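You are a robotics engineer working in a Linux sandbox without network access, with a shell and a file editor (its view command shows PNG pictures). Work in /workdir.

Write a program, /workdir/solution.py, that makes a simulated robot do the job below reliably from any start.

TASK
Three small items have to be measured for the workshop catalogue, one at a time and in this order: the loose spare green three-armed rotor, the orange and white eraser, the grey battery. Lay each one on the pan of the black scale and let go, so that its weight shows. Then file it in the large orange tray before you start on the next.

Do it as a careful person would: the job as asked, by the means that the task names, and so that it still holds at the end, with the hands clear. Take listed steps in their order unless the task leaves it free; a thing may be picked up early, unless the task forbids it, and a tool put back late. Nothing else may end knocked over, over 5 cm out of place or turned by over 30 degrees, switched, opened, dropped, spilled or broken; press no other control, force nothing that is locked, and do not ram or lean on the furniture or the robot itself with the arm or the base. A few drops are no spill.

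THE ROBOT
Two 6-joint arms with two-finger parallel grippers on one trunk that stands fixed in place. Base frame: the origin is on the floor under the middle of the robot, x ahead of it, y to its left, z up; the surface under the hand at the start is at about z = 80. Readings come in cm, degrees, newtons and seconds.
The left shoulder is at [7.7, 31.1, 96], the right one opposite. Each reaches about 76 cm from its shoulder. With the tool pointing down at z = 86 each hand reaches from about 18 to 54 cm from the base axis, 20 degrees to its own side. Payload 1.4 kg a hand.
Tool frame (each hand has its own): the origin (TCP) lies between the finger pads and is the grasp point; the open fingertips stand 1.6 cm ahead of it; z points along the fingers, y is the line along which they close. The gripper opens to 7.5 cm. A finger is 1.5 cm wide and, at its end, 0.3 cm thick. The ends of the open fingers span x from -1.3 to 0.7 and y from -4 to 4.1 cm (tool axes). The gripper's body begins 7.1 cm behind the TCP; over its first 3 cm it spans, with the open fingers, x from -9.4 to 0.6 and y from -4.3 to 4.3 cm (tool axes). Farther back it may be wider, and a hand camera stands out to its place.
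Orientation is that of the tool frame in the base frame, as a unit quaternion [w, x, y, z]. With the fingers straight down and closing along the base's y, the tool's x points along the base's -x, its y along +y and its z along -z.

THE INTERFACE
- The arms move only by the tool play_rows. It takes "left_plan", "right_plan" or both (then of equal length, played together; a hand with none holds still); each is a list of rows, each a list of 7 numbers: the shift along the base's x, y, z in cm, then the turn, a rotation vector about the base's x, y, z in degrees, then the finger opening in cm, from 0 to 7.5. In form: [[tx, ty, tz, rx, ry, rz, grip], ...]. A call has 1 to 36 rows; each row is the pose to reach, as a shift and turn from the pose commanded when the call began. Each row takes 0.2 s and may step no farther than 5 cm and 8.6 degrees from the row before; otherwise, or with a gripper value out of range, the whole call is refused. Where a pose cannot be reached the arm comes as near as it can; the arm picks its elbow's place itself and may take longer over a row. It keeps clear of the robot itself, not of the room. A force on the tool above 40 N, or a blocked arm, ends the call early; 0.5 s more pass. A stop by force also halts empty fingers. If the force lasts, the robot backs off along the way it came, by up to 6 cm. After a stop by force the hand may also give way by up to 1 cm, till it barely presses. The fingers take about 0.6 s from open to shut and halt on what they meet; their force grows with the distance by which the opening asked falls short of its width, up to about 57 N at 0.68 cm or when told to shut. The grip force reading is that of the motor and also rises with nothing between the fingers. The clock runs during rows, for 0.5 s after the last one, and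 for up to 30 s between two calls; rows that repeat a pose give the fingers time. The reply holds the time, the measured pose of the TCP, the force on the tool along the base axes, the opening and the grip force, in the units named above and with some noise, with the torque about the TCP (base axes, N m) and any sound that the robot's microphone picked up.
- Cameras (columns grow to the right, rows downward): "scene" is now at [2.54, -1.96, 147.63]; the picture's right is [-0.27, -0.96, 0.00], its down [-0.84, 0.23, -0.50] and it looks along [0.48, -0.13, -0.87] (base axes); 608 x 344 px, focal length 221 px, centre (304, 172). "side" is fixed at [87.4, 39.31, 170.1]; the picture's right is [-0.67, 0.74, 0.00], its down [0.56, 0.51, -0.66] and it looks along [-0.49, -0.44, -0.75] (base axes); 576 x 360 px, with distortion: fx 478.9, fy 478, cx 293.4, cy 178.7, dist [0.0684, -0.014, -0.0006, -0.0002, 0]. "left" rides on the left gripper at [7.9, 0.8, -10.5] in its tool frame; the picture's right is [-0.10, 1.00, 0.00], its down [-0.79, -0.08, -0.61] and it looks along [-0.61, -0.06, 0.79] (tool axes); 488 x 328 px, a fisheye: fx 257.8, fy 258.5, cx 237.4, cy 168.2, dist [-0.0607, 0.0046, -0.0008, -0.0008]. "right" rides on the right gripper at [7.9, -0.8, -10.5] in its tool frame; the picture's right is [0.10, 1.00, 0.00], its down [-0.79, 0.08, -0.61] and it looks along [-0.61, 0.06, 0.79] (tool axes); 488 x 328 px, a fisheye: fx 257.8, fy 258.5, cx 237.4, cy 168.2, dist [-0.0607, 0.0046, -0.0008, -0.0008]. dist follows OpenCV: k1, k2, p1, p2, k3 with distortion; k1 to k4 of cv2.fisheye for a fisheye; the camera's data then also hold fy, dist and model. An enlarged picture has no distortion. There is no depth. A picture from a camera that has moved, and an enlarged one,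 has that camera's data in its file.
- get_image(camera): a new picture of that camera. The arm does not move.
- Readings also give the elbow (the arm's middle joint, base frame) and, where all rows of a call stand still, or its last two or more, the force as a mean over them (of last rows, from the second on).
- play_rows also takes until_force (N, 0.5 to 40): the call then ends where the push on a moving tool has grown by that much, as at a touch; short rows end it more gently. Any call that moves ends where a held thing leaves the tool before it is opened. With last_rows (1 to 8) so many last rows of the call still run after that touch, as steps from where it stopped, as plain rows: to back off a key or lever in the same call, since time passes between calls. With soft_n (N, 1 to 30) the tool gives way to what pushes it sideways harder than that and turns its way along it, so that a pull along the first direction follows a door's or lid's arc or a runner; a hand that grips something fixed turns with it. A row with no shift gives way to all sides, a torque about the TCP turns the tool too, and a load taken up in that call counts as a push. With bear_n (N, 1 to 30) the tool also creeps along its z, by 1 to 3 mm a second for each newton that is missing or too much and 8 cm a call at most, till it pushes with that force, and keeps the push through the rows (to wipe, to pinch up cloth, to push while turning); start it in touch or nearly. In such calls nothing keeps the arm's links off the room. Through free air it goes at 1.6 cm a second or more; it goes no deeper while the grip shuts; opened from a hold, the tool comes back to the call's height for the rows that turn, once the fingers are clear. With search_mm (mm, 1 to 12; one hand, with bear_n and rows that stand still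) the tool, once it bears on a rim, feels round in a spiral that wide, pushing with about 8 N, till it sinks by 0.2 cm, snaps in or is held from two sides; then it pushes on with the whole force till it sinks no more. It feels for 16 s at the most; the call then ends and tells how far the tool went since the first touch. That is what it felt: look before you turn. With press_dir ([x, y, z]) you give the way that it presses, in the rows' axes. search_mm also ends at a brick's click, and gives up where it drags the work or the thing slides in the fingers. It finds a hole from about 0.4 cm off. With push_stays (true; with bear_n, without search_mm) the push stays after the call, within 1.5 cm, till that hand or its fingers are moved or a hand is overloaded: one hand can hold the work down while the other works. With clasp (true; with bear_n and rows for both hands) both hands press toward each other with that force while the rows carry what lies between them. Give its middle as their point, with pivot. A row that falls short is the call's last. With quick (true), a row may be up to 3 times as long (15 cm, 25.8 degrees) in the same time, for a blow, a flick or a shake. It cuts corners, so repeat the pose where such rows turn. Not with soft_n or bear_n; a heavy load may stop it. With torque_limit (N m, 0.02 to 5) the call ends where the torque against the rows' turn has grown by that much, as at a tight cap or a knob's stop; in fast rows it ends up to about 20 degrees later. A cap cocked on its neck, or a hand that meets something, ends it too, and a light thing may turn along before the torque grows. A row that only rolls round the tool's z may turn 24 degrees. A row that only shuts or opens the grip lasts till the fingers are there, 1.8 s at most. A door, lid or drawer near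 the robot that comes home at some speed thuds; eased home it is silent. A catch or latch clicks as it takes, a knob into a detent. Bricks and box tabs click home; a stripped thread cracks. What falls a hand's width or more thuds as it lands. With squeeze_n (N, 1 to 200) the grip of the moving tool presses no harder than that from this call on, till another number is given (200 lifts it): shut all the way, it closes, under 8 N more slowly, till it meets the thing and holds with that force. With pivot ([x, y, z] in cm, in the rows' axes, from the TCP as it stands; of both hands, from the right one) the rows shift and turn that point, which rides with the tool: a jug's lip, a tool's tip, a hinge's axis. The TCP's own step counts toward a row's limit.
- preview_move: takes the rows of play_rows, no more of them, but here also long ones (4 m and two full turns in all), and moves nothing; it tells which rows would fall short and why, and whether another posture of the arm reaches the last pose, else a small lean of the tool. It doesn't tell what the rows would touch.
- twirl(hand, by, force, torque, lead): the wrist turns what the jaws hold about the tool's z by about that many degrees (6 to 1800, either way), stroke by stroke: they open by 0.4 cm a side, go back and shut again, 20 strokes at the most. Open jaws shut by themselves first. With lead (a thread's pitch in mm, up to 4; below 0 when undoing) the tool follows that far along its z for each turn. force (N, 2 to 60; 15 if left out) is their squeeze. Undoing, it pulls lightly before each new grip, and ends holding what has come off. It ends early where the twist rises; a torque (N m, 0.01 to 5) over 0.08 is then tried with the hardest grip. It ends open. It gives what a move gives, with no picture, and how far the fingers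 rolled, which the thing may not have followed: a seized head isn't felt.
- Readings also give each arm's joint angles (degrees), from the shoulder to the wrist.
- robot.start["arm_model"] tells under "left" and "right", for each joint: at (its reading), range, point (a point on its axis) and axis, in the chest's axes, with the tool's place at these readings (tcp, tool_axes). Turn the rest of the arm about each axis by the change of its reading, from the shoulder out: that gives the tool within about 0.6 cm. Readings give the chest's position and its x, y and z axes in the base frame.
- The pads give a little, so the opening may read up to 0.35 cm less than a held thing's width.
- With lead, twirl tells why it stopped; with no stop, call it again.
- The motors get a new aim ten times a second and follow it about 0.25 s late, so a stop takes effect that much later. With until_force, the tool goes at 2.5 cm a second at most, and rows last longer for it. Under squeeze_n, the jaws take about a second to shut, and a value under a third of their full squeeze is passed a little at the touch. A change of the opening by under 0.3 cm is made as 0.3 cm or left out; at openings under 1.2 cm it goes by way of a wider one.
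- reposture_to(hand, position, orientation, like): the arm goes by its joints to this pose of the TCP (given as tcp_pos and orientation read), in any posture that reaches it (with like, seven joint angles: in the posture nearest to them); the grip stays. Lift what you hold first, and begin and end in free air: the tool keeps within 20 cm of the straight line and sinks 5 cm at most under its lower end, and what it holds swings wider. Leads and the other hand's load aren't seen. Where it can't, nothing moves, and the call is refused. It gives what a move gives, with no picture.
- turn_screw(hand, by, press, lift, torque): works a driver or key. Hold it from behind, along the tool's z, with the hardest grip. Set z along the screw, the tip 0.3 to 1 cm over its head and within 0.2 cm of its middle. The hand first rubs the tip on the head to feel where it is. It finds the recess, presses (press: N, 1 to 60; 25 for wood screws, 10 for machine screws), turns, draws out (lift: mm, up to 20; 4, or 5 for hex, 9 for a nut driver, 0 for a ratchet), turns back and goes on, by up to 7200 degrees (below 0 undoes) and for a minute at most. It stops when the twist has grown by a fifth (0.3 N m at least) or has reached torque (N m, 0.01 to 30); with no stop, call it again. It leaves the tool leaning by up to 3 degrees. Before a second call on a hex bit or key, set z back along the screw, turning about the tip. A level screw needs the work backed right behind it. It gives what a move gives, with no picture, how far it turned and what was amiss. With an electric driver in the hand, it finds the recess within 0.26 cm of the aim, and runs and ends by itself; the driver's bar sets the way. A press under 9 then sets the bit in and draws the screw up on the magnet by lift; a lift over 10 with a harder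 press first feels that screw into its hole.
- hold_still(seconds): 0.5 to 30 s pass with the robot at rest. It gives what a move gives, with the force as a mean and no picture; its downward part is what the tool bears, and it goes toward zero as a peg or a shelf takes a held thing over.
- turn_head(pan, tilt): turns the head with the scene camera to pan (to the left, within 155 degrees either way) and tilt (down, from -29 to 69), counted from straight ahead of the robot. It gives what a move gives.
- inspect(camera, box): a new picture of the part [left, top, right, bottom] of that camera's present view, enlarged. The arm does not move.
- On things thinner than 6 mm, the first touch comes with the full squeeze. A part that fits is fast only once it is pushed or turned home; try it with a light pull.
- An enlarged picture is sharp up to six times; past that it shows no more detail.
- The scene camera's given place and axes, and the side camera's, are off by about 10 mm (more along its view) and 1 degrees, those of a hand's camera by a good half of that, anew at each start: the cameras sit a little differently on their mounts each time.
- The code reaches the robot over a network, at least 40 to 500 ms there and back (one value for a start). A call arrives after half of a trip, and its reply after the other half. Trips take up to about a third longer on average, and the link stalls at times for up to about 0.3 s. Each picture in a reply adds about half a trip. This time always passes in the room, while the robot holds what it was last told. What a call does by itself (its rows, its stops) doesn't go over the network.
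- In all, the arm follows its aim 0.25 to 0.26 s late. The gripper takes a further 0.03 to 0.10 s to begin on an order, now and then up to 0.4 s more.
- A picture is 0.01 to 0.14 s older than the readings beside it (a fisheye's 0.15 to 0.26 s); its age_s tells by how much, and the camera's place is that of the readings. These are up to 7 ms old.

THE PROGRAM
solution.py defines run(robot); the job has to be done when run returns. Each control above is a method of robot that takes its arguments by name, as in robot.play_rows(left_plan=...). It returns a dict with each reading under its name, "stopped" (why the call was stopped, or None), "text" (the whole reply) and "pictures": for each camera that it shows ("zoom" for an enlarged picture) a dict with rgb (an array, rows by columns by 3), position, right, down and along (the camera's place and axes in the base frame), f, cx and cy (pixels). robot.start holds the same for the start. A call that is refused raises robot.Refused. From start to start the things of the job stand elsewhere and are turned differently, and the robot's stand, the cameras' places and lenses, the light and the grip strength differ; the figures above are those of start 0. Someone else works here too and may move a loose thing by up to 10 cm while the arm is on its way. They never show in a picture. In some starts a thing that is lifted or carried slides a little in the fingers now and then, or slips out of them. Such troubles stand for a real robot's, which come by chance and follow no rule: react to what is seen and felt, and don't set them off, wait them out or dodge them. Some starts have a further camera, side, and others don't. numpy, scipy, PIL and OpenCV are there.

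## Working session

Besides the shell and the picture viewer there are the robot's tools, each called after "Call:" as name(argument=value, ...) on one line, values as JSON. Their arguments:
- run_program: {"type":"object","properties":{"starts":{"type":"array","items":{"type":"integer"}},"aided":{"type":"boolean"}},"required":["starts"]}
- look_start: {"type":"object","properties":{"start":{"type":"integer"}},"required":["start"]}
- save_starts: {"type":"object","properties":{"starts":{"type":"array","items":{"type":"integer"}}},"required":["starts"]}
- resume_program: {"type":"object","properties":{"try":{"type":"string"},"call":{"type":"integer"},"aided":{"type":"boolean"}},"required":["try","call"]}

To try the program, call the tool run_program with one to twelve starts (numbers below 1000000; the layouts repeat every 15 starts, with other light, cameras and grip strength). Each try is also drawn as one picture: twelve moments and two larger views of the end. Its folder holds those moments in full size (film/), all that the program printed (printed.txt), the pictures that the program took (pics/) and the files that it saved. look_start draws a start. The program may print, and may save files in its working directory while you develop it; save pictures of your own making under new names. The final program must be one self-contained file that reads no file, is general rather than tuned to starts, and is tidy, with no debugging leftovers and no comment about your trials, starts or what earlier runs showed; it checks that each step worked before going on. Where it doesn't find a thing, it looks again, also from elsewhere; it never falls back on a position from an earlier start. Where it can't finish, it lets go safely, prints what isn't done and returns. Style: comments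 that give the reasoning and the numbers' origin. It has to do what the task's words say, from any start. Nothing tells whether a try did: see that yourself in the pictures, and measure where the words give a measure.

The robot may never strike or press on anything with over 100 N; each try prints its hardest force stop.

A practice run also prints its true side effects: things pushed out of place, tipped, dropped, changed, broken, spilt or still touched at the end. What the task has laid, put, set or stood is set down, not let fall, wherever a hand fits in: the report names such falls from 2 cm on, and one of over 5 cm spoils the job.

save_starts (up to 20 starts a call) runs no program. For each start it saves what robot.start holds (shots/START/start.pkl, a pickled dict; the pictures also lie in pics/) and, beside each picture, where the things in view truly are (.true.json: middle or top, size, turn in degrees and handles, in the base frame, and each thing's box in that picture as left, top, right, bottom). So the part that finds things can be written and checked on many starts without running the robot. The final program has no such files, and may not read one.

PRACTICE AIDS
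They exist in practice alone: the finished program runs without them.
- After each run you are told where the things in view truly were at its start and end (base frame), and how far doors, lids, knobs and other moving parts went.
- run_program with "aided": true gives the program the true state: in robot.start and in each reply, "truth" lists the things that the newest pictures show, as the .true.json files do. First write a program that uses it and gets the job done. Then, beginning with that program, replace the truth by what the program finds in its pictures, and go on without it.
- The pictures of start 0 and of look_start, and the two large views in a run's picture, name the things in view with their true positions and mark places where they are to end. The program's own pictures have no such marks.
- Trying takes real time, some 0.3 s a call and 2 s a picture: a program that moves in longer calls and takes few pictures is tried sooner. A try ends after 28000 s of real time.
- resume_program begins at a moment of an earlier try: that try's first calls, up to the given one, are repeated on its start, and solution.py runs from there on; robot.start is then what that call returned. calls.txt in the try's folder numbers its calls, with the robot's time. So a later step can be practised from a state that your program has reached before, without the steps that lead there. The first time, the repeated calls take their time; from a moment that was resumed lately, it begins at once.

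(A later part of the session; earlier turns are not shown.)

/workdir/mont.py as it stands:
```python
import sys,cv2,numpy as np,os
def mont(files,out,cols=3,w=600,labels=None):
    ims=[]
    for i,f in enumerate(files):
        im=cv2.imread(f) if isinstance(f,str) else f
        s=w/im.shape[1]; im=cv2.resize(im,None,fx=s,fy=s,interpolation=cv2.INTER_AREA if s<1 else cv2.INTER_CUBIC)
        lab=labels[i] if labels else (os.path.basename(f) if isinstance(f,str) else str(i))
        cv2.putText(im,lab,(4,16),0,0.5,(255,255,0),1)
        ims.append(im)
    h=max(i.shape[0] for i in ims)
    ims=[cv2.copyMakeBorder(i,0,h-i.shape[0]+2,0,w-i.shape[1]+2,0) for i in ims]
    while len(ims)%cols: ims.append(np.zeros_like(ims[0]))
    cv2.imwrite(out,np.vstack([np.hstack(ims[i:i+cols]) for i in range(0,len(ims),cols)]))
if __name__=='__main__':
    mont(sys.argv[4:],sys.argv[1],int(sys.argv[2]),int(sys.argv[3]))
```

Call:
run_program(starts=[45128,45144,45160,45176,45192,45208,45224], aided=false)

```text
start 45128: the program ran to its end; ended at 470 s after 294 calls; force stops 0; side effects: none; picture: runs/026_start45128/film.png
truly, at the start (base frame, cm): spare printed rotor without magnets middle [37.4, 30.7, 80.5], turned -42.0 degrees; bench scale pan top [39.8, 0.0, 81.8], turned -90.0 degrees; orange block tray top [44.7, -33.5, 80.2], turned -137.0 degrees; eraser middle [39.1, 11.9, 80.6], turned 160.0 degrees; grey battery middle [48.9, 19.3, 80.5], turned -105.0 degrees; bench scale tare button middle [29.4, -5.5, 81.9], slid to -0.0 (shut 0.0, open 0.2); bench scale middle [38.0, 0.0, 80.9], turned -90.0 degrees; orange battery middle [55.2, 27.3, 80.7], turned -86.0 degrees; yellow battery tray middle [57.0, 25.0, 80.5], turned -84.0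 degrees; orange battery middle [58.3, 27.3, 80.7], turned -98.0 degrees; green ball middle [56.3, 13.0, 81.1], turned -90.0 degrees; orange block tray middle [44.7, -33.5, 80.8], turned -137.0 degrees; blue ball middle [56.8, 10.5, 81.1], turned -90.0 degrees; silver ball middle [58.9, 13.4, 81.1], turned -90.0 degrees; wooden ball dish middle [58.0, 12.0, 81.1], turned -90.0 degrees; red ball middle [59.4, 10.7, 81.1], turned -90.0 degrees
truly, at the end (base frame, cm): spare printed rotor without magnets middle [39.6, -34.7, 80.7], turned -136.0 degrees; bench scale pan top [39.8, 0.0, 81.8], turned -90.0 degrees; orange block tray top [44.7, -33.5, 80.2], turned -137.0 degrees; eraser middle [45.9, -30.1, 80.8], turned 179.0 degrees; grey battery middle [42.6, -36.7, 80.7], turned 164.0 degrees; orange block tray middle [44.7, -33.5, 80.8], turned -137.0 degrees; pencil middle [52.8, 49.5, 80.4], turned -85.0 degrees; catch tile middle [65.0, -49.0, 88.6], turned -90.0 degrees; riser block middle [65.0, -49.0, 87.6], turned -30.0 degrees; riser block middle [65.0, -49.0, 86.6], turned -90.0 degrees; riser block middle [65.0, -49.0, 85.6], turned -90.0 degrees; red release key middle [63.1, -62.1, 83.3], slid to -0.0 (shut 0.0, open 0.5); riser block middle [65.0, -49.0, 84.6], turned -90.0 degrees; orange battery middle [55.2, 27.3, 80.7], turned -86.0 degrees; riser block middle [65.0, -49.0, 83.6], turned -30.0 degrees; riser block middle [65.0, -49.0, 82.6], turned -30.0 degrees
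truly, parts that move: bench scale tare button slides from 0 (shut) to 2 (open) mm: -0 at the start, -0 to -0 on the way, -0 at the end; yellow release key slides from 0 (shut) to 5 (open) mm: -0 at the start, -0 to -0 on the way, -0 at the end; green lever turns from 0 (shut) to 360 (open) degrees: -0 at the start, -0 to -0 on the way, -0 at the end; red release key slides from 0 (shut) to 5 (open) mm: -0 at the start, -0 to -0 on the way, -0 at the end; test key slides from 0 (shut) to 3 (open) mm: -0 at the start, -0 to -0 on the way, -0 at the end
Looking again: the rotor is gone from under the hand.
All three items are weighed and filed.

start 45144: the program ran to its end; ended at 399 s after 278 calls; force stops 0; side effects: none; picture: runs/026_start45144/film.png
truly, at the start (base frame, cm): spare printed rotor without magnets middle [46.4, 23.9, 80.5], turned 131.0 degrees; bench scale pan top [42.3, 3.3, 81.8], turned -90.0 degrees; orange block tray top [46.5, -29.7, 80.2], turned 120.0 degrees; eraser middle [31.9, 22.1, 80.6], turned 140.0 degrees; grey battery middle [36.0, 31.7, 80.5], turned 152.0 degrees; bench scale tare button middle [31.9, -2.2, 81.9], slid to -0.0 (shut 0.0, open 0.2); bench scale middle [40.5, 3.3, 80.9], turned -90.0 degrees; orange battery middle [57.6, 30.6, 80.7], turned -86.0 degrees; green ball middle [58.8, 16.3, 81.1], turned -90.0 degrees; yellow battery tray middle [59.5, 28.3, 80.5], turned -84.0 degrees; orange block tray middle [46.5, -29.7, 80.8], turned 120.0 degrees; blue ball middle [59.3, 13.8, 81.1], turned -90.0 degrees; orange battery middle [60.8, 30.6, 80.7], turned -98.0 degrees; wooden ball dish middle [60.5, 15.3, 81.1], turned -90.0 degrees; silver ball middle [61.4, 16.7, 81.1],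 turned -90.0 degrees; red ball middle [61.9, 14.0, 81.1], turned -90.0 degrees
truly, at the end (base frame, cm): spare printed rotor without magnets middle [41.9, -26.2, 80.7], turned 0.0 degrees; bench scale pan top [42.3, 3.3, 81.8], turned -90.0 degrees; orange block tray top [46.5, -29.7, 80.2], turned 120.0 degrees; eraser middle [49.7, -32.0, 80.8], turned -178.0 degrees; grey battery middle [47.0, -26.9, 80.7], turned 166.0 degrees; pencil middle [52.8, 49.5, 80.4], turned -85.0 degrees; orange block tray middle [46.5, -29.7, 80.8], turned 120.0 degrees; catch tile middle [65.0, -49.0, 88.6], turned -90.0 degrees; riser block middle [65.0, -49.0, 87.6], turned -30.0 degrees; riser block middle [65.0, -49.0, 86.6], turned -90.0 degrees; riser block middle [65.0, -49.0, 85.6], turned -90.0 degrees; riser block middle [65.0, -49.0, 84.6], turned -90.0 degrees; red release key middle [63.2, -62.1, 83.3], slid to -0.0 (shut 0.0, open 0.5); riser block middle [65.0, -49.0, 83.6], turned -30.0 degrees; orange battery middle [57.6, 30.6, 80.7], turned -86.0 degrees; riser block middle [65.0, -49.0, 82.6], turned -30.0 degrees
truly, parts that move: bench scale tare button slides from 0 (shut) to 2 (open) mm: -0 at the start, -0 to -0 on the way, -0 at the end; yellow release key slides from 0 (shut) to 5 (open) mm: -0 at the start, -0 to -0 on the way, -0 at the end; red release key slides from 0 (shut) to 5 (open) mm: -0 at the start, -0 to -0 on the way, -0 at the end; test key slides from 0 (shut) to 3 (open) mm: -0 at the start, -0 to -0 on the way, -0 at the end; green lever turns from 0 (shut) to 360 (open) degrees: -0 at the start, -0 to -0 on the way, -0 at the end
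All three items are weighed and filed.

start 45160: the program ran to its end; ended at 475 s after 305 calls; force stops 0; side effects: none; picture: runs/026_start45160/film.png
truly, at the start (base frame, cm): spare printed rotor without magnets middle [49.7, 27.2, 80.5], turned -68.0 degrees; bench scale pan top [42.3, 4.7, 81.8], turned -90.0 degrees; orange block tray top [48.5, -30.2, 80.2], turned -102.0 degrees; eraser middle [34.3, 20.0, 80.6], turned -102.0 degrees; grey battery middle [35.2, 36.5, 80.5], turned -96.0 degrees; bench scale tare button middle [31.9, -0.8, 81.9], slid to -0.0 (shut 0.0, open 0.2); bench scale middle [40.5, 4.7, 80.9], turned -90.0 degrees; orange battery middle [57.7, 32.0, 80.7], turned -86.0 degrees; green ball middle [58.8, 17.7, 81.1], turned -90.0 degrees; yellow battery tray middle [59.5, 29.7, 80.5], turned -84.0 degrees; blue ball middle [59.3, 15.2, 81.1], turned -90.0 degrees; orange battery middle [60.8, 32.0, 80.7], turned -98.0 degrees; wooden ball dish middle [60.5, 16.7, 81.1], turned -90.0 degrees; silver ball middle [61.4, 18.1, 81.1], turned -90.0 degrees; orange block tray middle [48.5, -30.2, 80.8], turned -102.0 degrees; red ball middle [61.9, 15.4, 81.1], turned -90.0 degrees
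truly, at the end (base frame, cm): spare printed rotor without magnets middle [47.8, -32.1, 80.7], turned -118.0 degrees; bench scale pan top [42.3, 4.7, 81.8], turned -90.0 degrees; orange block tray top [48.5, -30.2, 80.2], turned -102.0 degrees; eraser middle [49.1, -25.0, 80.8], turned 17.0 degrees; grey battery middle [51.5, -29.0, 80.7], turned -118.0 degrees; pencil middle [52.8, 49.5, 80.4], turned -85.0 degrees; orange block tray middle [48.5, -30.2, 80.8], turned -102.0 degrees; catch tile middle [65.0, -49.0, 88.6], turned -90.0 degrees; riser block middle [65.0, -49.0, 87.6], turned -30.0 degrees; riser block middle [65.0, -49.0, 86.6], turned -90.0 degrees; riser block middle [65.0, -49.0, 85.6], turned -90.0 degrees; riser block middle [65.0, -49.0, 84.6], turned -90.0 degrees; orange battery middle [57.7, 32.0, 80.7], turned -86.0 degrees; riser block middle [65.0, -49.0, 83.6], turned -30.0 degrees; red release key middle [63.1, -62.1, 83.3], slid to -0.0 (shut 0.0, open 0.5); riser block middle [65.0, -49.0, 82.6], turned -30.0 degrees
truly, parts that move: bench scale tare button slides from 0 (shut) to 2 (open) mm: -0 at the start, -0 to -0 on the way, -0 at the end; yellow release key slides from 0 (shut) to 5 (open) mm: -0 at the start, -0 to -0 on the way, -0 at the end; red release key slides from 0 (shut) to 5 (open) mm: -0 at the start, -0 to -0 on the way, -0 at the end; test key slides from 0 (shut) to 3 (open) mm: -0 at the start, -0 to -0 on the way, -0 at the end; green lever turns from 0 (shut) to 360 (open) degrees: -0 at the start, -0 to -0 on the way, -0 at the end
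Looking again: the rotor is not where it was expected.
All three items are weighed and filed.

start 45176: the program ran to its end; ended at 471 s after 293 calls; force stops 0; side effects: none; picture: runs/026_start45176/film.png
truly, at the start (base frame, cm): spare printed rotor without magnets middle [36.8, 26.6, 80.5], turned 85.0 degrees; bench scale pan top [40.5, 0.0, 81.8], turned -90.0 degrees; orange block tray top [36.0, -23.4, 80.2], turned 140.0 degrees; eraser middle [35.4, 13.8, 80.6], turned 166.0 degrees; grey battery middle [46.3, 26.5, 80.5], turned 9.0 degrees; bench scale tare button middle [30.1, -5.5, 81.9], slid to -0.0 (shut 0.0, open 0.2); bench scale middle [38.7, 0.0, 80.9], turned -90.0 degrees; orange block tray middle [36.0, -23.4, 80.8], turned 140.0 degrees; orange battery middle [55.9, 27.3, 80.7], turned -86.0 degrees; yellow battery tray middle [57.7, 25.0, 80.5], turned -84.0 degrees; yellow release key middle [58.6, -6.1, 83.8], slid to -0.0 (shut 0.0, open 0.5); orange battery middle [59.0, 27.3, 80.7], turned -98.0 degrees; green ball middle [57.0, 13.0, 81.1], turned -90.0 degrees; pencil middle [47.8, 49.5, 80.4], turned -85.0 degrees; start tile middle [60.0, -7.0, 82.5], turned -90.0 degrees; blue ball middle [57.5, 10.5, 81.1], turned -90.0 degrees
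truly, at the end (base frame, cm): spare printed rotor without magnets middle [30.6, -21.8, 80.7], turned 16.0 degrees; bench scale pan top [40.5, 0.0, 81.8], turned -90.0 degrees; orange block tray top [36.0, -23.4, 80.2], turned 140.0 degrees; eraser middle [39.5, -24.6, 80.8], turned -163.0 degrees; grey battery middle [38.4, -29.1, 80.7], turned 1.0 degrees; pencil middle [47.8, 49.5, 80.4], turned -85.0 degrees; orange block tray middle [36.0, -23.4, 80.8], turned 140.0 degrees; catch tile middle [60.0, -49.0, 88.6], turned -90.0 degrees; riser block middle [60.0, -49.0, 87.6], turned -30.0 degrees; riser block middle [60.0, -49.0, 86.6], turned -90.0 degrees; riser block middle [60.0, -49.0, 85.6], turned -90.0 degrees; riser block middle [60.0, -49.0, 84.6], turned -90.0 degrees; riser block middle [60.0, -49.0, 83.6], turned -30.0 degrees; red release key middle [58.1, -62.1, 83.3], slid to -0.0 (shut 0.0, open 0.5); riser block middle [60.0, -49.0, 82.6], turned -30.0 degrees; riser block middle [60.0, -49.0, 81.6], turned 90.0 degrees
truly, parts that move: bench scale tare button slides from 0 (shut) to 2 (open) mm: -0 at the start, -0 to -0 on the way, -0 at the end; yellow release key slides from 0 (shut) to 5 (open) mm: -0 at the start, -0 to -0 on the way, -0 at the end; red release key slides from 0 (shut) to 5 (open) mm: -0 at the start, -0 to -0 on the way, -0 at the end; green lever turns from 0 (shut) to 360 (open) degrees: -0 at the start, -0 to -0 on the way, -0 at the end; test key slides from 0 (shut) to 3 (open) mm: -0 at the start, -0 to -0 on the way, -0 at the end
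Looking again: the eraser is not where it was expected.
All three items are weighed and filed.

start 45192: the program ran to its end; ended at 424 s after 279 calls; force stops 0; side effects: none; picture: runs/026_start45192/film.png
truly, at the start (base frame, cm): spare printed rotor without magnets middle [45.1, 25.6, 80.5], turned -5.0 degrees; bench scale pan top [45.1, 0.0, 81.8], turned -90.0 degrees; orange block tray top [32.3, -19.3, 80.2], turned 7.0 degrees; eraser middle [36.0, 23.9, 80.6], turned 33.0 degrees; grey battery middle [39.2, 38.3, 80.5], turned 100.0 degrees; bench scale tare button middle [34.7, -5.5, 81.9], slid to -0.0 (shut 0.0, open 0.2); bench scale middle [43.3, 0.0, 80.9], turned -90.0 degrees; orange block tray middle [32.3, -19.3, 80.8], turned 7.0 degrees; yellow release key middle [58.6, -6.1, 83.8], slid to -0.0 (shut 0.0, open 0.5); orange battery middle [60.5, 27.3, 80.7], turned -86.0 degrees; start tile middle [60.0, -7.0, 82.5], turned -90.0 degrees; pencil middle [47.8, 49.5, 80.4], turned -85.0 degrees; riser block middle [60.0, -7.0, 80.6], turned -150.0 degrees; yellow battery tray middle [62.3, 25.0, 80.5], turned -84.0 degrees; green ball middle [61.6, 13.0, 81.1], turned -90.0 degrees; medium rail middle [60.0, -16.0, 81.8], turned -90.0 degrees
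truly, at the end (base frame, cm): spare printed rotor without magnets middle [35.2, -19.3, 80.7], turned -104.0 degrees; bench scale pan top [45.1, 0.0, 81.8], turned -90.0 degrees; orange block tray top [32.3, -19.3, 80.2], turned 7.0 degrees; eraser middle [27.6, -18.9, 80.8], turned 31.0 degrees; grey battery middle [32.5, -17.2, 80.7], turned 76.0 degrees; pencil middle [47.8, 49.5, 80.4], turned -85.0 degrees; catch tile middle [60.0, -49.0, 88.6], turned -90.0 degrees; riser block middle [60.0, -49.0, 87.6], turned -30.0 degrees; riser block middle [60.0, -49.0, 86.6], turned -90.0 degrees; riser block middle [60.0, -49.0, 85.6], turned -90.0 degrees; riser block middle [60.0, -49.0, 84.6], turned -90.0 degrees; red release key middle [58.1, -62.1, 83.3], slid to -0.0 (shut 0.0, open 0.5); riser block middle [60.0, -49.0, 83.6], turned -30.0 degrees; orange block tray middle [32.3, -19.3, 80.8], turned 7.0 degrees; riser block middle [60.0, -49.0, 82.6], turned -30.0 degrees; riser block middle [60.0, -49.0, 81.6], turned 90.0 degrees
truly, parts that move: bench scale tare button slides from 0 (shut) to 2 (open) mm: -0 at the start, -0 to -0 on the way, -0 at the end; yellow release key slides from 0 (shut) to 5 (open) mm: -0 at the start, -0 to -0 on the way, -0 at the end; green lever turns from 0 (shut) to 360 (open) degrees: -0 at the start, -0 to -0 on the way, -0 at the end; red release key slides from 0 (shut) to 5 (open) mm: -0 at the start, -0 to -0 on the way, -0 at the end; test key slides from 0 (shut) to 3 (open) mm: -0 at the start, -0 to -0 on the way, -0 at the end
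All three items are weighed and filed.

start 45208: the program ran to its end; ended at 495 s after 300 calls; force stops 0; side effects: none; picture: runs/026_start45208/film.png
truly, at the start (base frame, cm): spare printed rotor without magnets middle [47.2, 20.2, 80.5], turned 97.0 degrees; bench scale pan top [39.5, 0.0, 81.8], turned -90.0 degrees; orange block tray top [44.5, -27.9, 80.2], turned 92.0 degrees; eraser middle [34.6, 14.8, 80.6], turned -123.0 degrees; grey battery middle [33.2, 25.7, 80.5], turned -54.0 degrees; bench scale tare button middle [29.1, -5.5, 81.9], slid to -0.0 (shut 0.0, open 0.2); bench scale middle [37.7, 0.0, 80.9], turned -90.0 degrees; orange battery middle [54.9, 27.3, 80.7], turned -86.0 degrees; green ball middle [56.0, 13.0, 81.1], turned -90.0 degrees; yellow battery tray middle [56.7, 25.0, 80.5], turned -84.0 degrees; blue ball middle [56.5, 10.5, 81.1], turned -90.0 degrees; orange battery middle [58.0, 27.3, 80.7], turned -98.0 degrees; wooden ball dish middle [57.7, 12.0, 81.1], turned -90.0 degrees; silver ball middle [58.6, 13.4, 81.1], turned -90.0 degrees; red ball middle [59.1, 10.7, 81.1], turned -90.0 degrees; orange block tray middle [44.5, -27.9, 80.8], turned 92.0 degrees
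truly, at the end (base frame, cm): spare printed rotor without magnets middle [44.3, -23.2, 80.7], turned 0.0 degrees; bench scale pan top [39.5, 0.0, 81.8], turned -90.0 degrees; orange block tray top [44.5, -27.9, 80.2], turned 92.0 degrees; eraser middle [45.7, -32.3, 80.8], turned -179.0 degrees; grey battery middle [42.1, -26.3, 80.7], turned 0.0 degrees; pencil middle [52.8, 49.5, 80.4], turned -85.0 degrees; orange block tray middle [44.5, -27.9, 80.8], turned 92.0 degrees; catch tile middle [65.0, -49.0, 88.6], turned -90.0 degrees; riser block middle [65.0, -49.0, 87.6], turned -30.0 degrees; riser block middle [65.0, -49.0, 86.6], turned -90.0 degrees; riser block middle [65.0, -49.0, 85.6], turned -90.0 degrees; orange battery middle [54.9, 27.3, 80.7], turned -86.0 degrees; red release key middle [63.1, -62.1, 83.3], slid to -0.0 (shut 0.0, open 0.5); riser block middle [65.0, -49.0, 84.6], turned -90.0 degrees; riser block middle [65.0, -49.0, 83.6], turned -30.0 degrees; riser block middle [65.0, -49.0, 82.6], turned -30.0 degrees
truly, parts that move: bench scale tare button slides from 0 (shut) to 2 (open) mm: -0 at the start, -0 to -0 on the way, -0 at the end; yellow release key slides from 0 (shut) to 5 (open) mm: -0 at the start, -0 to -0 on the way, -0 at the end; red release key slides from 0 (shut) to 5 (open) mm: -0 at the start, -0 to -0 on the way, -0 at the end; test key slides from 0 (shut) to 3 (open) mm: -0 at the start, -0 to -0 on the way, -0 at the end; green lever turns from 0 (shut) to 360 (open) degrees: -0 at the start, -0 to -0 on the way, -0 at the end
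All three items are weighed and filed.

start 45224: the program ran to its end; ended at 485 s after 295 calls; force stops 0; side effects: none; picture: runs/026_start45224/film.png
truly, at the start (base frame, cm): spare printed rotor without magnets middle [45.5, 18.4, 80.5], turned -158.0 degrees; bench scale pan top [47.3, 0.7, 81.8], turned -90.0 degrees; orange block tray top [48.5, -17.6, 80.2], turned -172.0 degrees; eraser middle [37.8, 16.6, 80.6], turned -83.0 degrees; grey battery middle [35.2, 26.9, 80.5], turned 109.0 degrees; bench scale tare button middle [36.9, -4.8, 81.9], slid to -0.0 (shut 0.0, open 0.2); bench scale middle [45.5, 0.7, 80.9], turned -90.0 degrees; orange block tray middle [48.5, -17.6, 80.8], turned -172.0 degrees; orange battery middle [62.6, 28.0, 80.7], turned -86.0 degrees; yellow battery tray middle [64.5, 25.7, 80.5], turned -84.0 degrees; blue ball middle [64.3, 11.2, 81.1], turned -90.0 degrees; wooden ball dish middle [65.5, 12.7, 81.1], turned -90.0 degrees; orange battery middle [65.8, 28.0, 80.7], turned -98.0 degrees; yellow release key middle [68.6, -1.1, 83.8], slid to -0.0 (shut 0.0, open 0.5); start tile middle [70.0, -2.0, 82.5], turned -90.0 degrees
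truly, at the end (base frame, cm): spare printed rotor without magnets middle [53.2, -19.0, 80.7], turned 138.0 degrees; bench scale pan top [47.3, 0.7, 81.8], turned -90.0 degrees; orange block tray top [48.5, -17.6, 80.2], turned -172.0 degrees; eraser middle [43.5, -17.5, 80.8], turned 18.0 degrees; grey battery middle [48.0, -15.7, 80.7], turned 152.0 degrees; pencil middle [57.8, 54.5, 80.4], turned -85.0 degrees; orange block tray middle [48.5, -17.6, 80.8], turned -172.0 degrees
truly, parts that move: bench scale tare button slides from 0 (shut) to 2 (open) mm: -0 at the start, -0 to -0 on the way, -0 at the end; yellow release key slides from 0 (shut) to 5 (open) mm: -0 at the start, -0 to -0 on the way, -0 at the end; red release key slides from 0 (shut) to 5 (open) mm: -0 at the start, -0 to -0 on the way, -0 at the end; test key slides from 0 (shut) to 3 (open) mm: -0 at the start, -0 to -0 on the way, -0 at the end; green lever turns from 0 (shut) to 360 (open) degrees: -0 at the start, -0 to -0 on the way, -0 at the end
Looking again: the rotor is gone from under the hand.
All three items are weighed and filed.
```

```bash
cd /workdir; md5sum solution.py; ls runs | tail -20; cat ver.py; cat surv.py
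```

```text
5bce03c750b38255ae96d1c6087182fc  solution.py
024_start1005
024_start1008
024_start1010
024_start1012
024_start1019
025_start45000
025_start45016
025_start45032
025_start45048
025_start45064
025_start45080
025_start45096
025_start45112
026_start45128
026_start45144
026_start45160
026_start45176
026_start45192
026_start45208
026_start45224
# per try: the three display zooms with the bench tile taken just before, and the last look at the tray
import sys,glob,json,cv2,numpy as np
rows=[]
for r in sys.argv[1:]:
    fs=sorted(glob.glob('runs/%s/pics/*_zoom.json'%r)); J=[json.load(open(f)) for f in fs]
    sc=[i for i,j in enumerate(J) if j['position'][2]>135 and j['position'][0]<20]
    disp=[i for i in sc if i-1 in sc and i-2 in sc and i-3 in sc and J[i]['f']>1.6*J[i-2]['f']]
    cells=[]
    for i in disp:
        d=cv2.imread(fs[i][:-4]+'png'); j=J[i]; A=np.array([j['right'],j['down'],j['along']])
        h,w=d.shape[:2]; ray=A.T@np.array([(w/2-j['cx'])/j['f'],(h/2-j['cy'])/j['f'],1]); P=np.array(j['position'])+ray*(81.8-j['position'][2])/ray[2]
        m=J[i-2]; q=np.array([m['right'],m['down'],m['along']])@(P+[9,0,0]-np.array(m['position'])); u=np.array([m['cx'],m['cy']])+m['f']*q[:2]/q[2]; s=m['f']/q[2]
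        t=cv2.imread(fs[i-2][:-4]+'png'); t=cv2.getRectSubPix(t,(int(22*s),int(22*s)),(float(u[0]),float(u[1]))); t=cv2.resize(t,(130,130),interpolation=cv2.INTER_AREA)
        d=cv2.resize(d[int(h/2-w/7):int(h/2+w/7),int(w/2-w/7):int(w/2+w/7)],(130,130),interpolation=cv2.INTER_AREA)
        cells+= [t,d]
    cells=(cells+[np.zeros((130,130,3),np.uint8)]*8)[:6]
    t=cv2.imread(fs[sc[-1]][:-4]+'png'); t=cv2.resize(t,(230,130),interpolation=cv2.INTER_AREA)
    row=np.hstack(cells+[t]); cv2.putText(row,'%s n=%d'%(r.split('start')[1],len(disp)),(2,12),0,0.45,(255,255,0),1); rows.append(row)
cv2.imwrite('v/t.png',np.vstack(rows))
# the surveys of a try, rectified to a top view (x up, y left)
import sys,glob,json,cv2,numpy as np
from mont import mont
def top(fs,J,idx):
    X,Y=np.meshgrid(np.arange(64,16,-0.2),np.arange(48,-58,-0.2),indexing='ij'); out=np.zeros(X.shape+(3,),np.uint8); best=np.full(X.shape,1e9)
    for i,c in zip(idx,(27,-5,-36)):
        j=J[i]; im=cv2.imread(fs[i][:-4]+'png'); q=(np.stack([X,Y,X*0+80.6],-1)-j['position'])@np.array([j['right'],j['down'],j['along']]).T
        u=(j['cx']+j['f']*q[...,0]/q[...,2]).astype(np.float32); v=(j['cy']+j['f']*q[...,1]/q[...,2]).astype(np.float32)
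        d=np.abs(Y-c); m=d<best; best[m]=d[m]; out[m]=cv2.remap(im,u,v,1)[m]
    return out
ims=[];lab=[]
for a in sys.argv[3:]:
    r,_,sel=a.partition(':')
    fs=sorted(glob.glob('runs/%s/pics/*_zoom.json'%r)); J=[json.load(open(f)) for f in fs]
    sc=[i for i,j in enumerate(J) if j['position'][2]>135 and j['position'][0]<20]
    sig=lambda j:(round(j['cx']),round(j['cy']),round(j['f']))
    S=[i for i in sc if sig(J[i])==sig(J[sc[0]])]
    for k,i in enumerate(S):
        if not sel or str(k) in sel.split(','): ims.append(top(fs,J,[i,i+1,i+2])); lab.append('%s survey %d'%(r.split('start')[1],k))
mont(ims,'v/t.png',int(sys.argv[1]),int(sys.argv[2]),lab)
```

```bash
cd /workdir; python3 ver.py $(cd runs; ls -d 025_*) && cp v/t.png v/t025.png; python3 ver.py $(cd runs; ls -d 026_*) && cp v/t.png v/t026.png; ls -la v/t025.png v/t026.png
```

```text
-rw-r--r-- 1 agent agent 1572070 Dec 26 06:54 v/t025.png
-rw-r--r-- 1 agent agent 1374425 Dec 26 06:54 v/t026.png
```

View /workdir/v/t025.png

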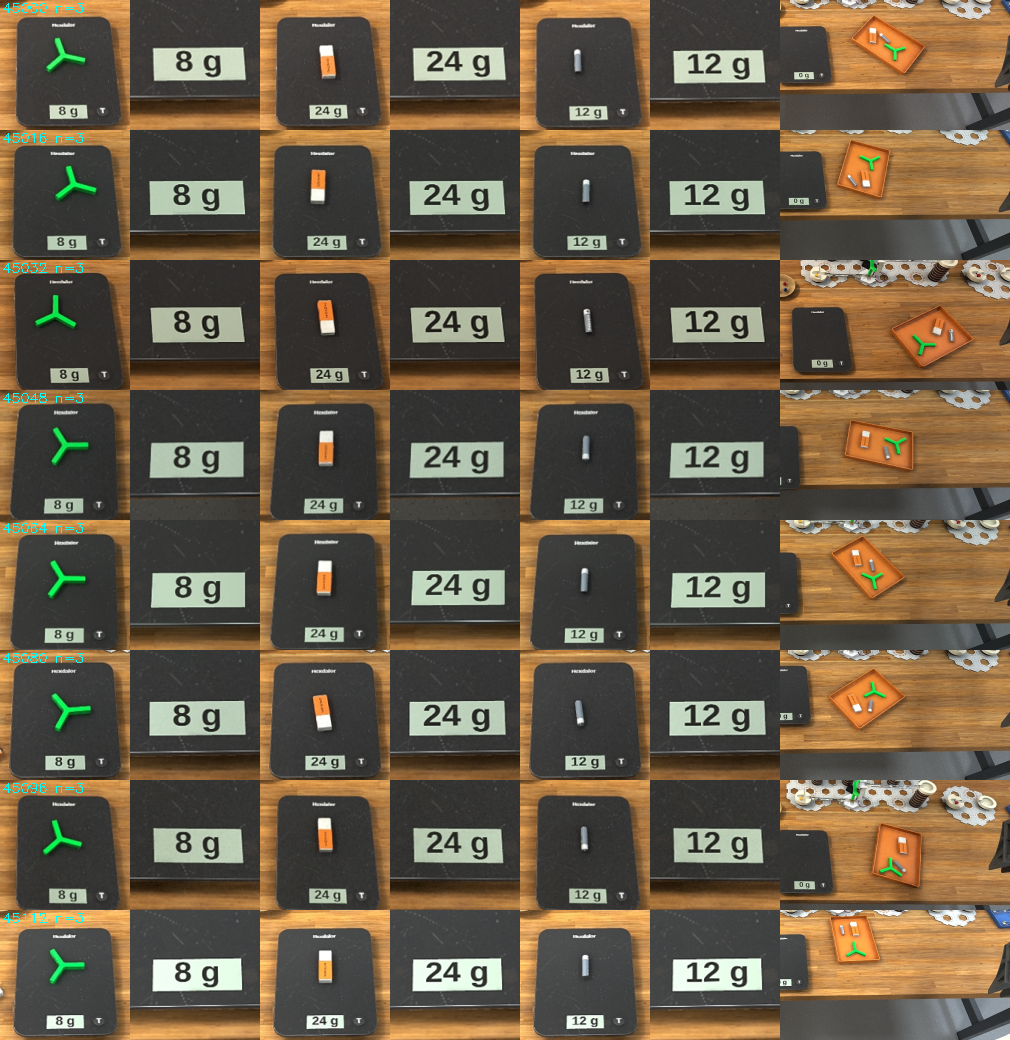

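View /workdir/v/t026.png

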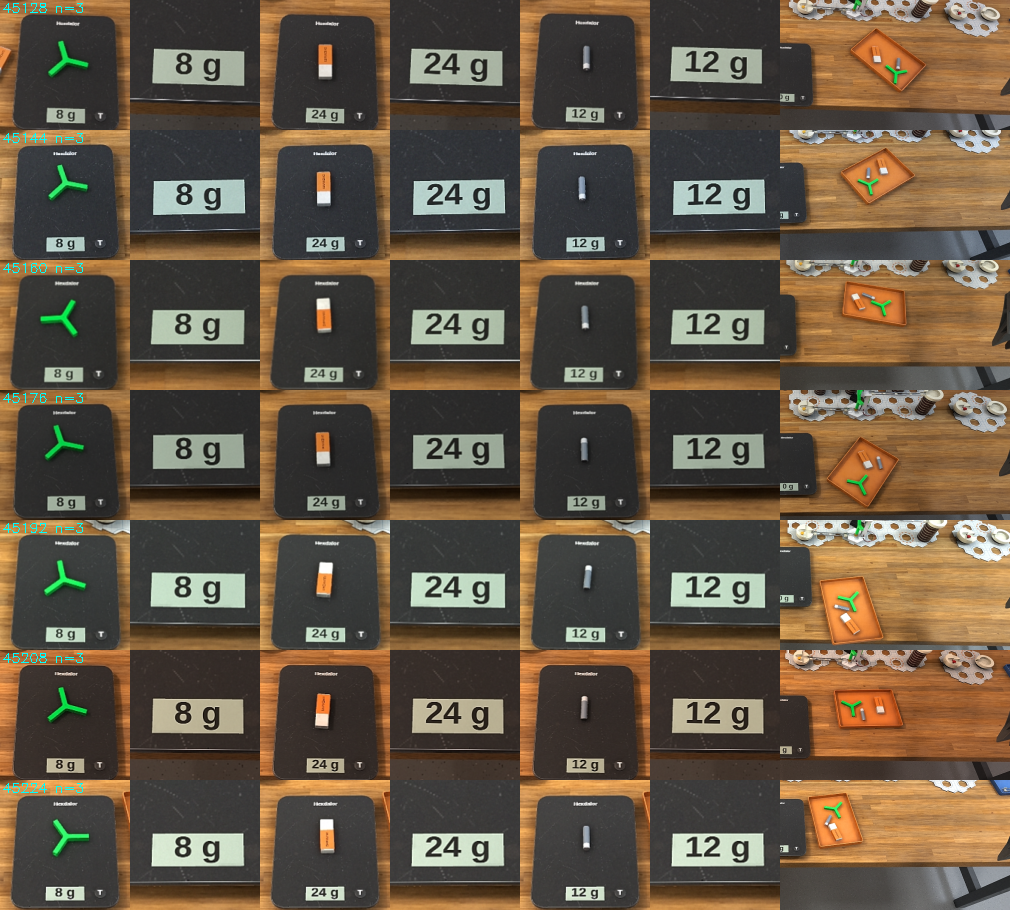

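```bash
cd /workdir; for r in 025_start45000 025_start45064 025_start45080 025_start45112 026_start45128 026_start45160 026_start45176 026_start45224; do echo "== $r"; cat runs/$r/printed.txt; done; ls runs/025_start45000; python3 surv.py 4 330 025_start45000:0,1,2,3 025_start45064:2,3,4,5 025_start45080:0,1,2,3 025_start45112:2,3,4,5 && cp v/t.png v/ev1.png; python3 surv.py 4 330 026_start45128:0,1,2,3 026_start45160:0,1,2,3 026_start45176:2,3,4,5 026_start45224:0,1,2,3 && cp v/t.png v/ev2.png
```

```text
== 025_start45000
Looking again: the left arm stopped: stopped in row 3 (left hand): the held thing left the tool; the commanded pose is now the measured one.
Looking again: the rotor is gone from under the hand.
All three items are weighed and filed.
== 025_start45064
Looking again: the fingers did not get round the eraser.
All three items are weighed and filed.
== 025_start45080
Looking again: the rotor is gone from under the hand.
Looking again: the rotor is not where it was expected.
All three items are weighed and filed.
== 025_start45112
Looking again: the eraser is gone from under the hand.
All three items are weighed and filed.
== 026_start45128
Looking again: the rotor is gone from under the hand.
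All three items are weighed and filed.
== 026_start45160
Looking again: the rotor is not where it was expected.
All three items are weighed and filed.
== 026_start45176
Looking again: the eraser is not where it was expected.
All three items are weighed and filed.
== 026_start45224
Looking again: the rotor is gone from under the hand.
All three items are weighed and filed.
calls.txt
film
film.png
pics
printed.txt
solution.py
```

View /workdir/v/ev1.png

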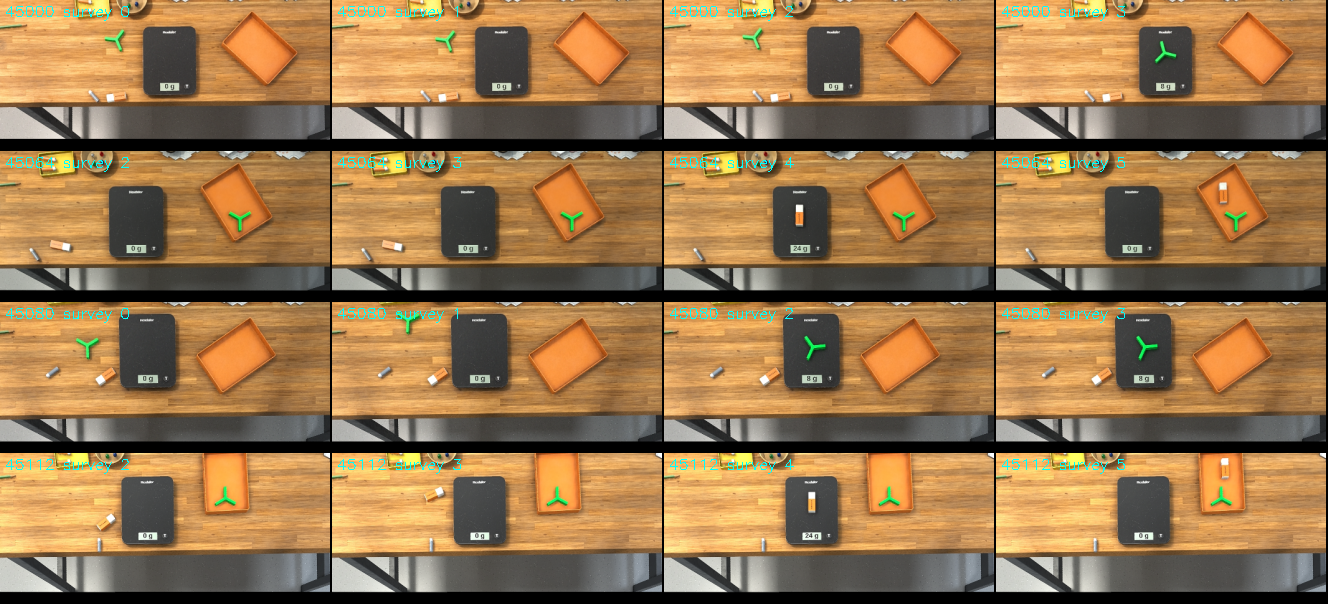

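View /workdir/v/ev2.png

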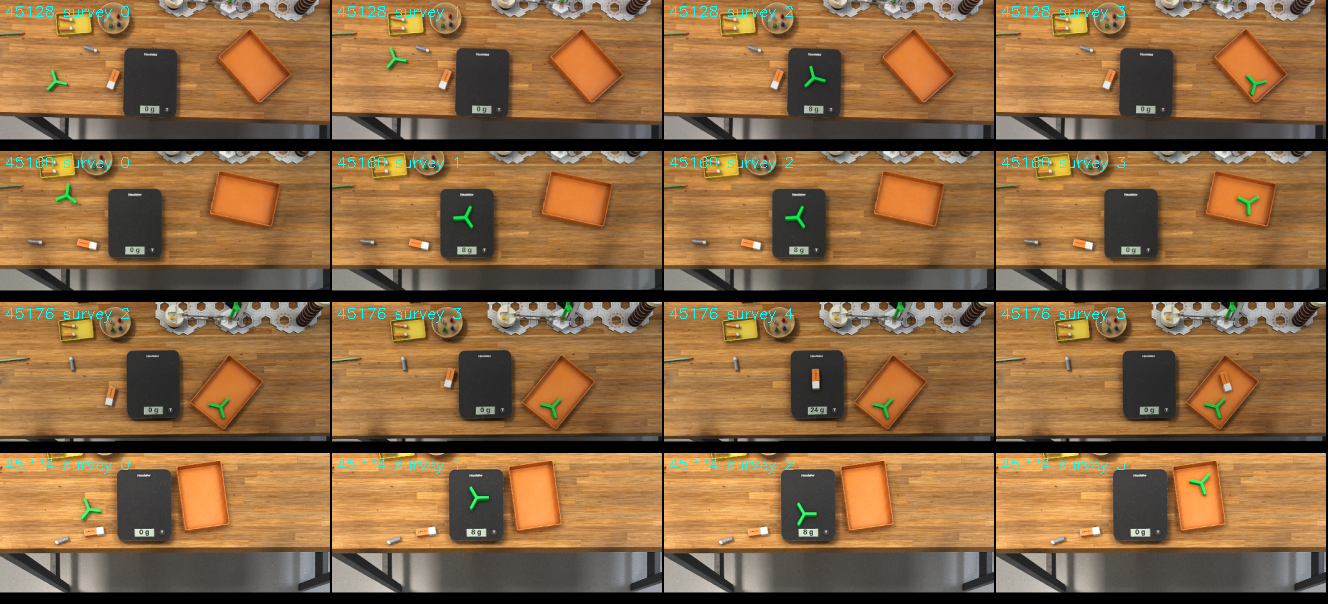

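```bash
cd /workdir; sed -n 1,45p runs/025_start45000/calls.txt | cut -c1-260; echo; grep -n "did not get round" -B25 -A25 solution.py
```

```text
1 2.8 s play_rows
2 5.7 s play_rows
3 7.1 s turn_head
4 7.3 s get_image
5 9.1 s play_rows
6 13.8 s play_rows
7 14.0 s inspect
8 15.8 s play_rows
9 20.7 s play_rows
10 20.9 s inspect
11 22.5 s play_rows
12 23.8 s play_rows
13 24.0 s inspect
14 25.8 s play_rows
15 27.7 s play_rows
16 27.9 s inspect
17 28.2 s inspect
18 28.5 s inspect
19 41.1 s play_rows
20 42.2 s play_rows
21 42.4 s inspect
22 44.1 s play_rows
23 45.2 s play_rows
24 45.4 s inspect
25 46.8 s play_rows
26 47.9 s play_rows
27 49.0 s play_rows
28 50.0 s play_rows
29 51.2 s play_rows
30 52.3 s play_rows
31 52.5 s inspect
32 55.5 s play_rows
33 57.2 s play_rows
34 58.9 s play_rows
35 60.0 s play_rows
36 63.5 s play_rows
37 63.7 s inspect
38 64.0 s inspect
39 64.3 s inspect
40 77.1 s play_rows
41 78.2 s play_rows
42 78.4 s inspect
43 80.0 s play_rows
44 81.2 s play_rows
45 81.3 s inspect

827-        self.tried[item] = listed
828-        pose = listed + self.offset(arm, listed)
829-        arm.opening = hold.width + 2 * plan.margin
830-        arm.go(compose(pose, hold), floor + LOOK + 1.5, lean)
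831-        arm.go(compose(pose, hold), floor + LOOK, lean)
832-        pose = self.sight(arm, item, pose, floor + arm.sag, 6 if steady else 3)
833-        for _ in range(5):
834-            arm.go(compose(pose, hold), floor + CLOSE_LOOK + 1.5, lean, step=2)
835-            arm.descend(compose(pose, hold), floor + CLOSE_LOOK)
836-            pose = self.sight(arm, item, pose, floor + arm.sag, 2)
837-            aim = compose(pose, hold)
838-            if np.any(np.abs(relative(aim, arm.pose())) > [1.2, 0.9, 8]):
839-                continue
840-            arm.descend(aim, floor + FEEL)
841-            arm.land(aim, floor)
842-            # The fingertips now stand on the ground, so their height is the ground's.
843-            ground = arm.tip()[2]
844-            pose = self.sight(arm, item, pose, ground, 2.5)
845-            ahead, aside, _ = np.abs(relative(compose(pose, hold), arm.pose()))
846-            if aside < plan.margin - 0.15:      # no finger stands on the item
847-                arm.sag = float(np.clip(ground - floor, -0.3, 1.3))
848-                if ahead < 0.8:
849-                    break
850-            arm.rise(floor + CLOSE_LOOK + 1.5)
851-        else:
852:            raise Setback(f'the fingers did not get round the {item.name}')
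853-        self.offsets.append((arm, listed[:2], np.r_[pose[:2] - listed[:2], 0]))
854-        arm.origin = arm.pose(), lean
855-        arm.grip(0)
856-        # The pads give, so a width reads a little short.  More than is due means that
857-        # something else is in the grip too, and the tray's wall adds only 0.25 cm.
858-        if not arm.holding() or arm.width() > hold.width + 0.1:
859-            arm.grip(hold.width + 2 * plan.margin)
860-            raise Setback(f'the {item.name} was not gripped')
861-
862-    def has_moved(self, place):
863-        """Look for the place past the arm that hovers over it, and note it if it has moved."""
864-        old = self.poses[place]
865-        score, new = place.find(self.zoom('scene', old, BENCH, 34), old, 18, flat(BENCH), old)
866-        # The arm hides up to half of the outline, so a lower score has to do.
867-        if score < place.least - 0.1 or place.close(new, old, 1.2, 8):
868-            return False
869-        new[2] = old[2] + wrap(new[2] - old[2], place.period)
870-        for thing, pose in self.poses.items():
871-            if thing is place or place.gap(old, pose[:2]) < 0:     # what lies in it went along
872-                self.known[thing] = self.poses[thing] = compose(new, relative(pose, old))
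873-        return True
874-
875-    def lay(self, item, plan, place):
876-        arm, lean, hold, spot = plan.arm, plan.lean, plan.hold, plan.spot
877-        for _ in range(4):
```

```bash
cd /workdir; ls runs/025_start45000/pics | grep png | head -40; grep -n "not where it was expected" -B30 -A6 solution.py; wc -l solution.py
```

```text
000_left.png
000_right.png
000_scene.png
000_side.png
005_scene.png
009_zoom.png
013_zoom.png
016_zoom.png
020_zoom.png
021_zoom.png
022_zoom.png
026_zoom.png
029_zoom.png
038_zoom.png
045_zoom.png
046_zoom.png
048_zoom.png
052_zoom.png
055_zoom.png
060_zoom.png
061_zoom.png
063_zoom.png
067_zoom.png
071_zoom.png
083_zoom.png
094_zoom.png
114_zoom.png
115_zoom.png
116_zoom.png
117_zoom.png
121_zoom.png
124_zoom.png
134_zoom.png
141_zoom.png
145_zoom.png
154_zoom.png
164_zoom.png
183_zoom.png
184_zoom.png
185_zoom.png
787-            cramp, margin = min(
788-                (1.5 * (MARGINS[0] - margin) + 8 * max(0.8 - self.room(
789-                    item, placed(finger_marks(hold, margin), pose), floor), 0), margin)
790-                for margin in np.minimum(MARGINS, (WIDEST - hold.width) / 2))
791-            if hold_cost + cramp >= best.cost:
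792-                continue
793-            spots = self.spots(item, hold, place)
794-            for arm in self.arms:
795-                aim = compose(pose, hold) + self.offset(arm, pose)
796-                for lean in LEANS:
797-                    cost = hold_cost + cramp + (lean - LEANS[0]) / 10 + arm.strain(aim)
798-                    if cost < best.cost:
799-                        cost += arm.stretch(aim, [floor, floor + LOOK], lean)
800-                    if cost < best.cost:
801-                        rest, spot = self.best_spot(arm, lean, hold, place, spots, best.cost - cost)
802-                        if spot is not None:
803-                            best = Plan(cost + rest, arm, lean, hold, margin, spot)
804-        return best if best.arm else None
805-
806-    # Handling
807-
808-    def sight(self, arm, item, expected, floor, limit):
809-        """The item's pose as the hand's camera sees it, if within limit of the expected."""
810-        radius = limit + item.mark[0] + 1
811-        score, pose = item.find(arm.view(), expected, radius, flat(floor), expected, slack=0.5)
812-        # The fingers hide up to half of the rotor, and shade the other two.
813-        if score < item.least - 0.08:
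814-            raise Setback(f'the {item.name} is gone from under the hand')
815-        if not item.close(pose, expected, limit, 25):
816-            self.known[item] = pose - self.offset(arm, pose)
817:            raise Setback(f'the {item.name} is not where it was expected')
818-        return np.r_[pose[:2], expected[2] + wrap(pose[2] - expected[2], item.period)]
819-
820-    def pick(self, item, plan):
821-        arm, lean, hold = plan.arm, plan.lean, plan.hold
822-        listed = self.poses[item]
823-        floor = float(floor_under(listed[:2], self.poses))
981 solution.py
```

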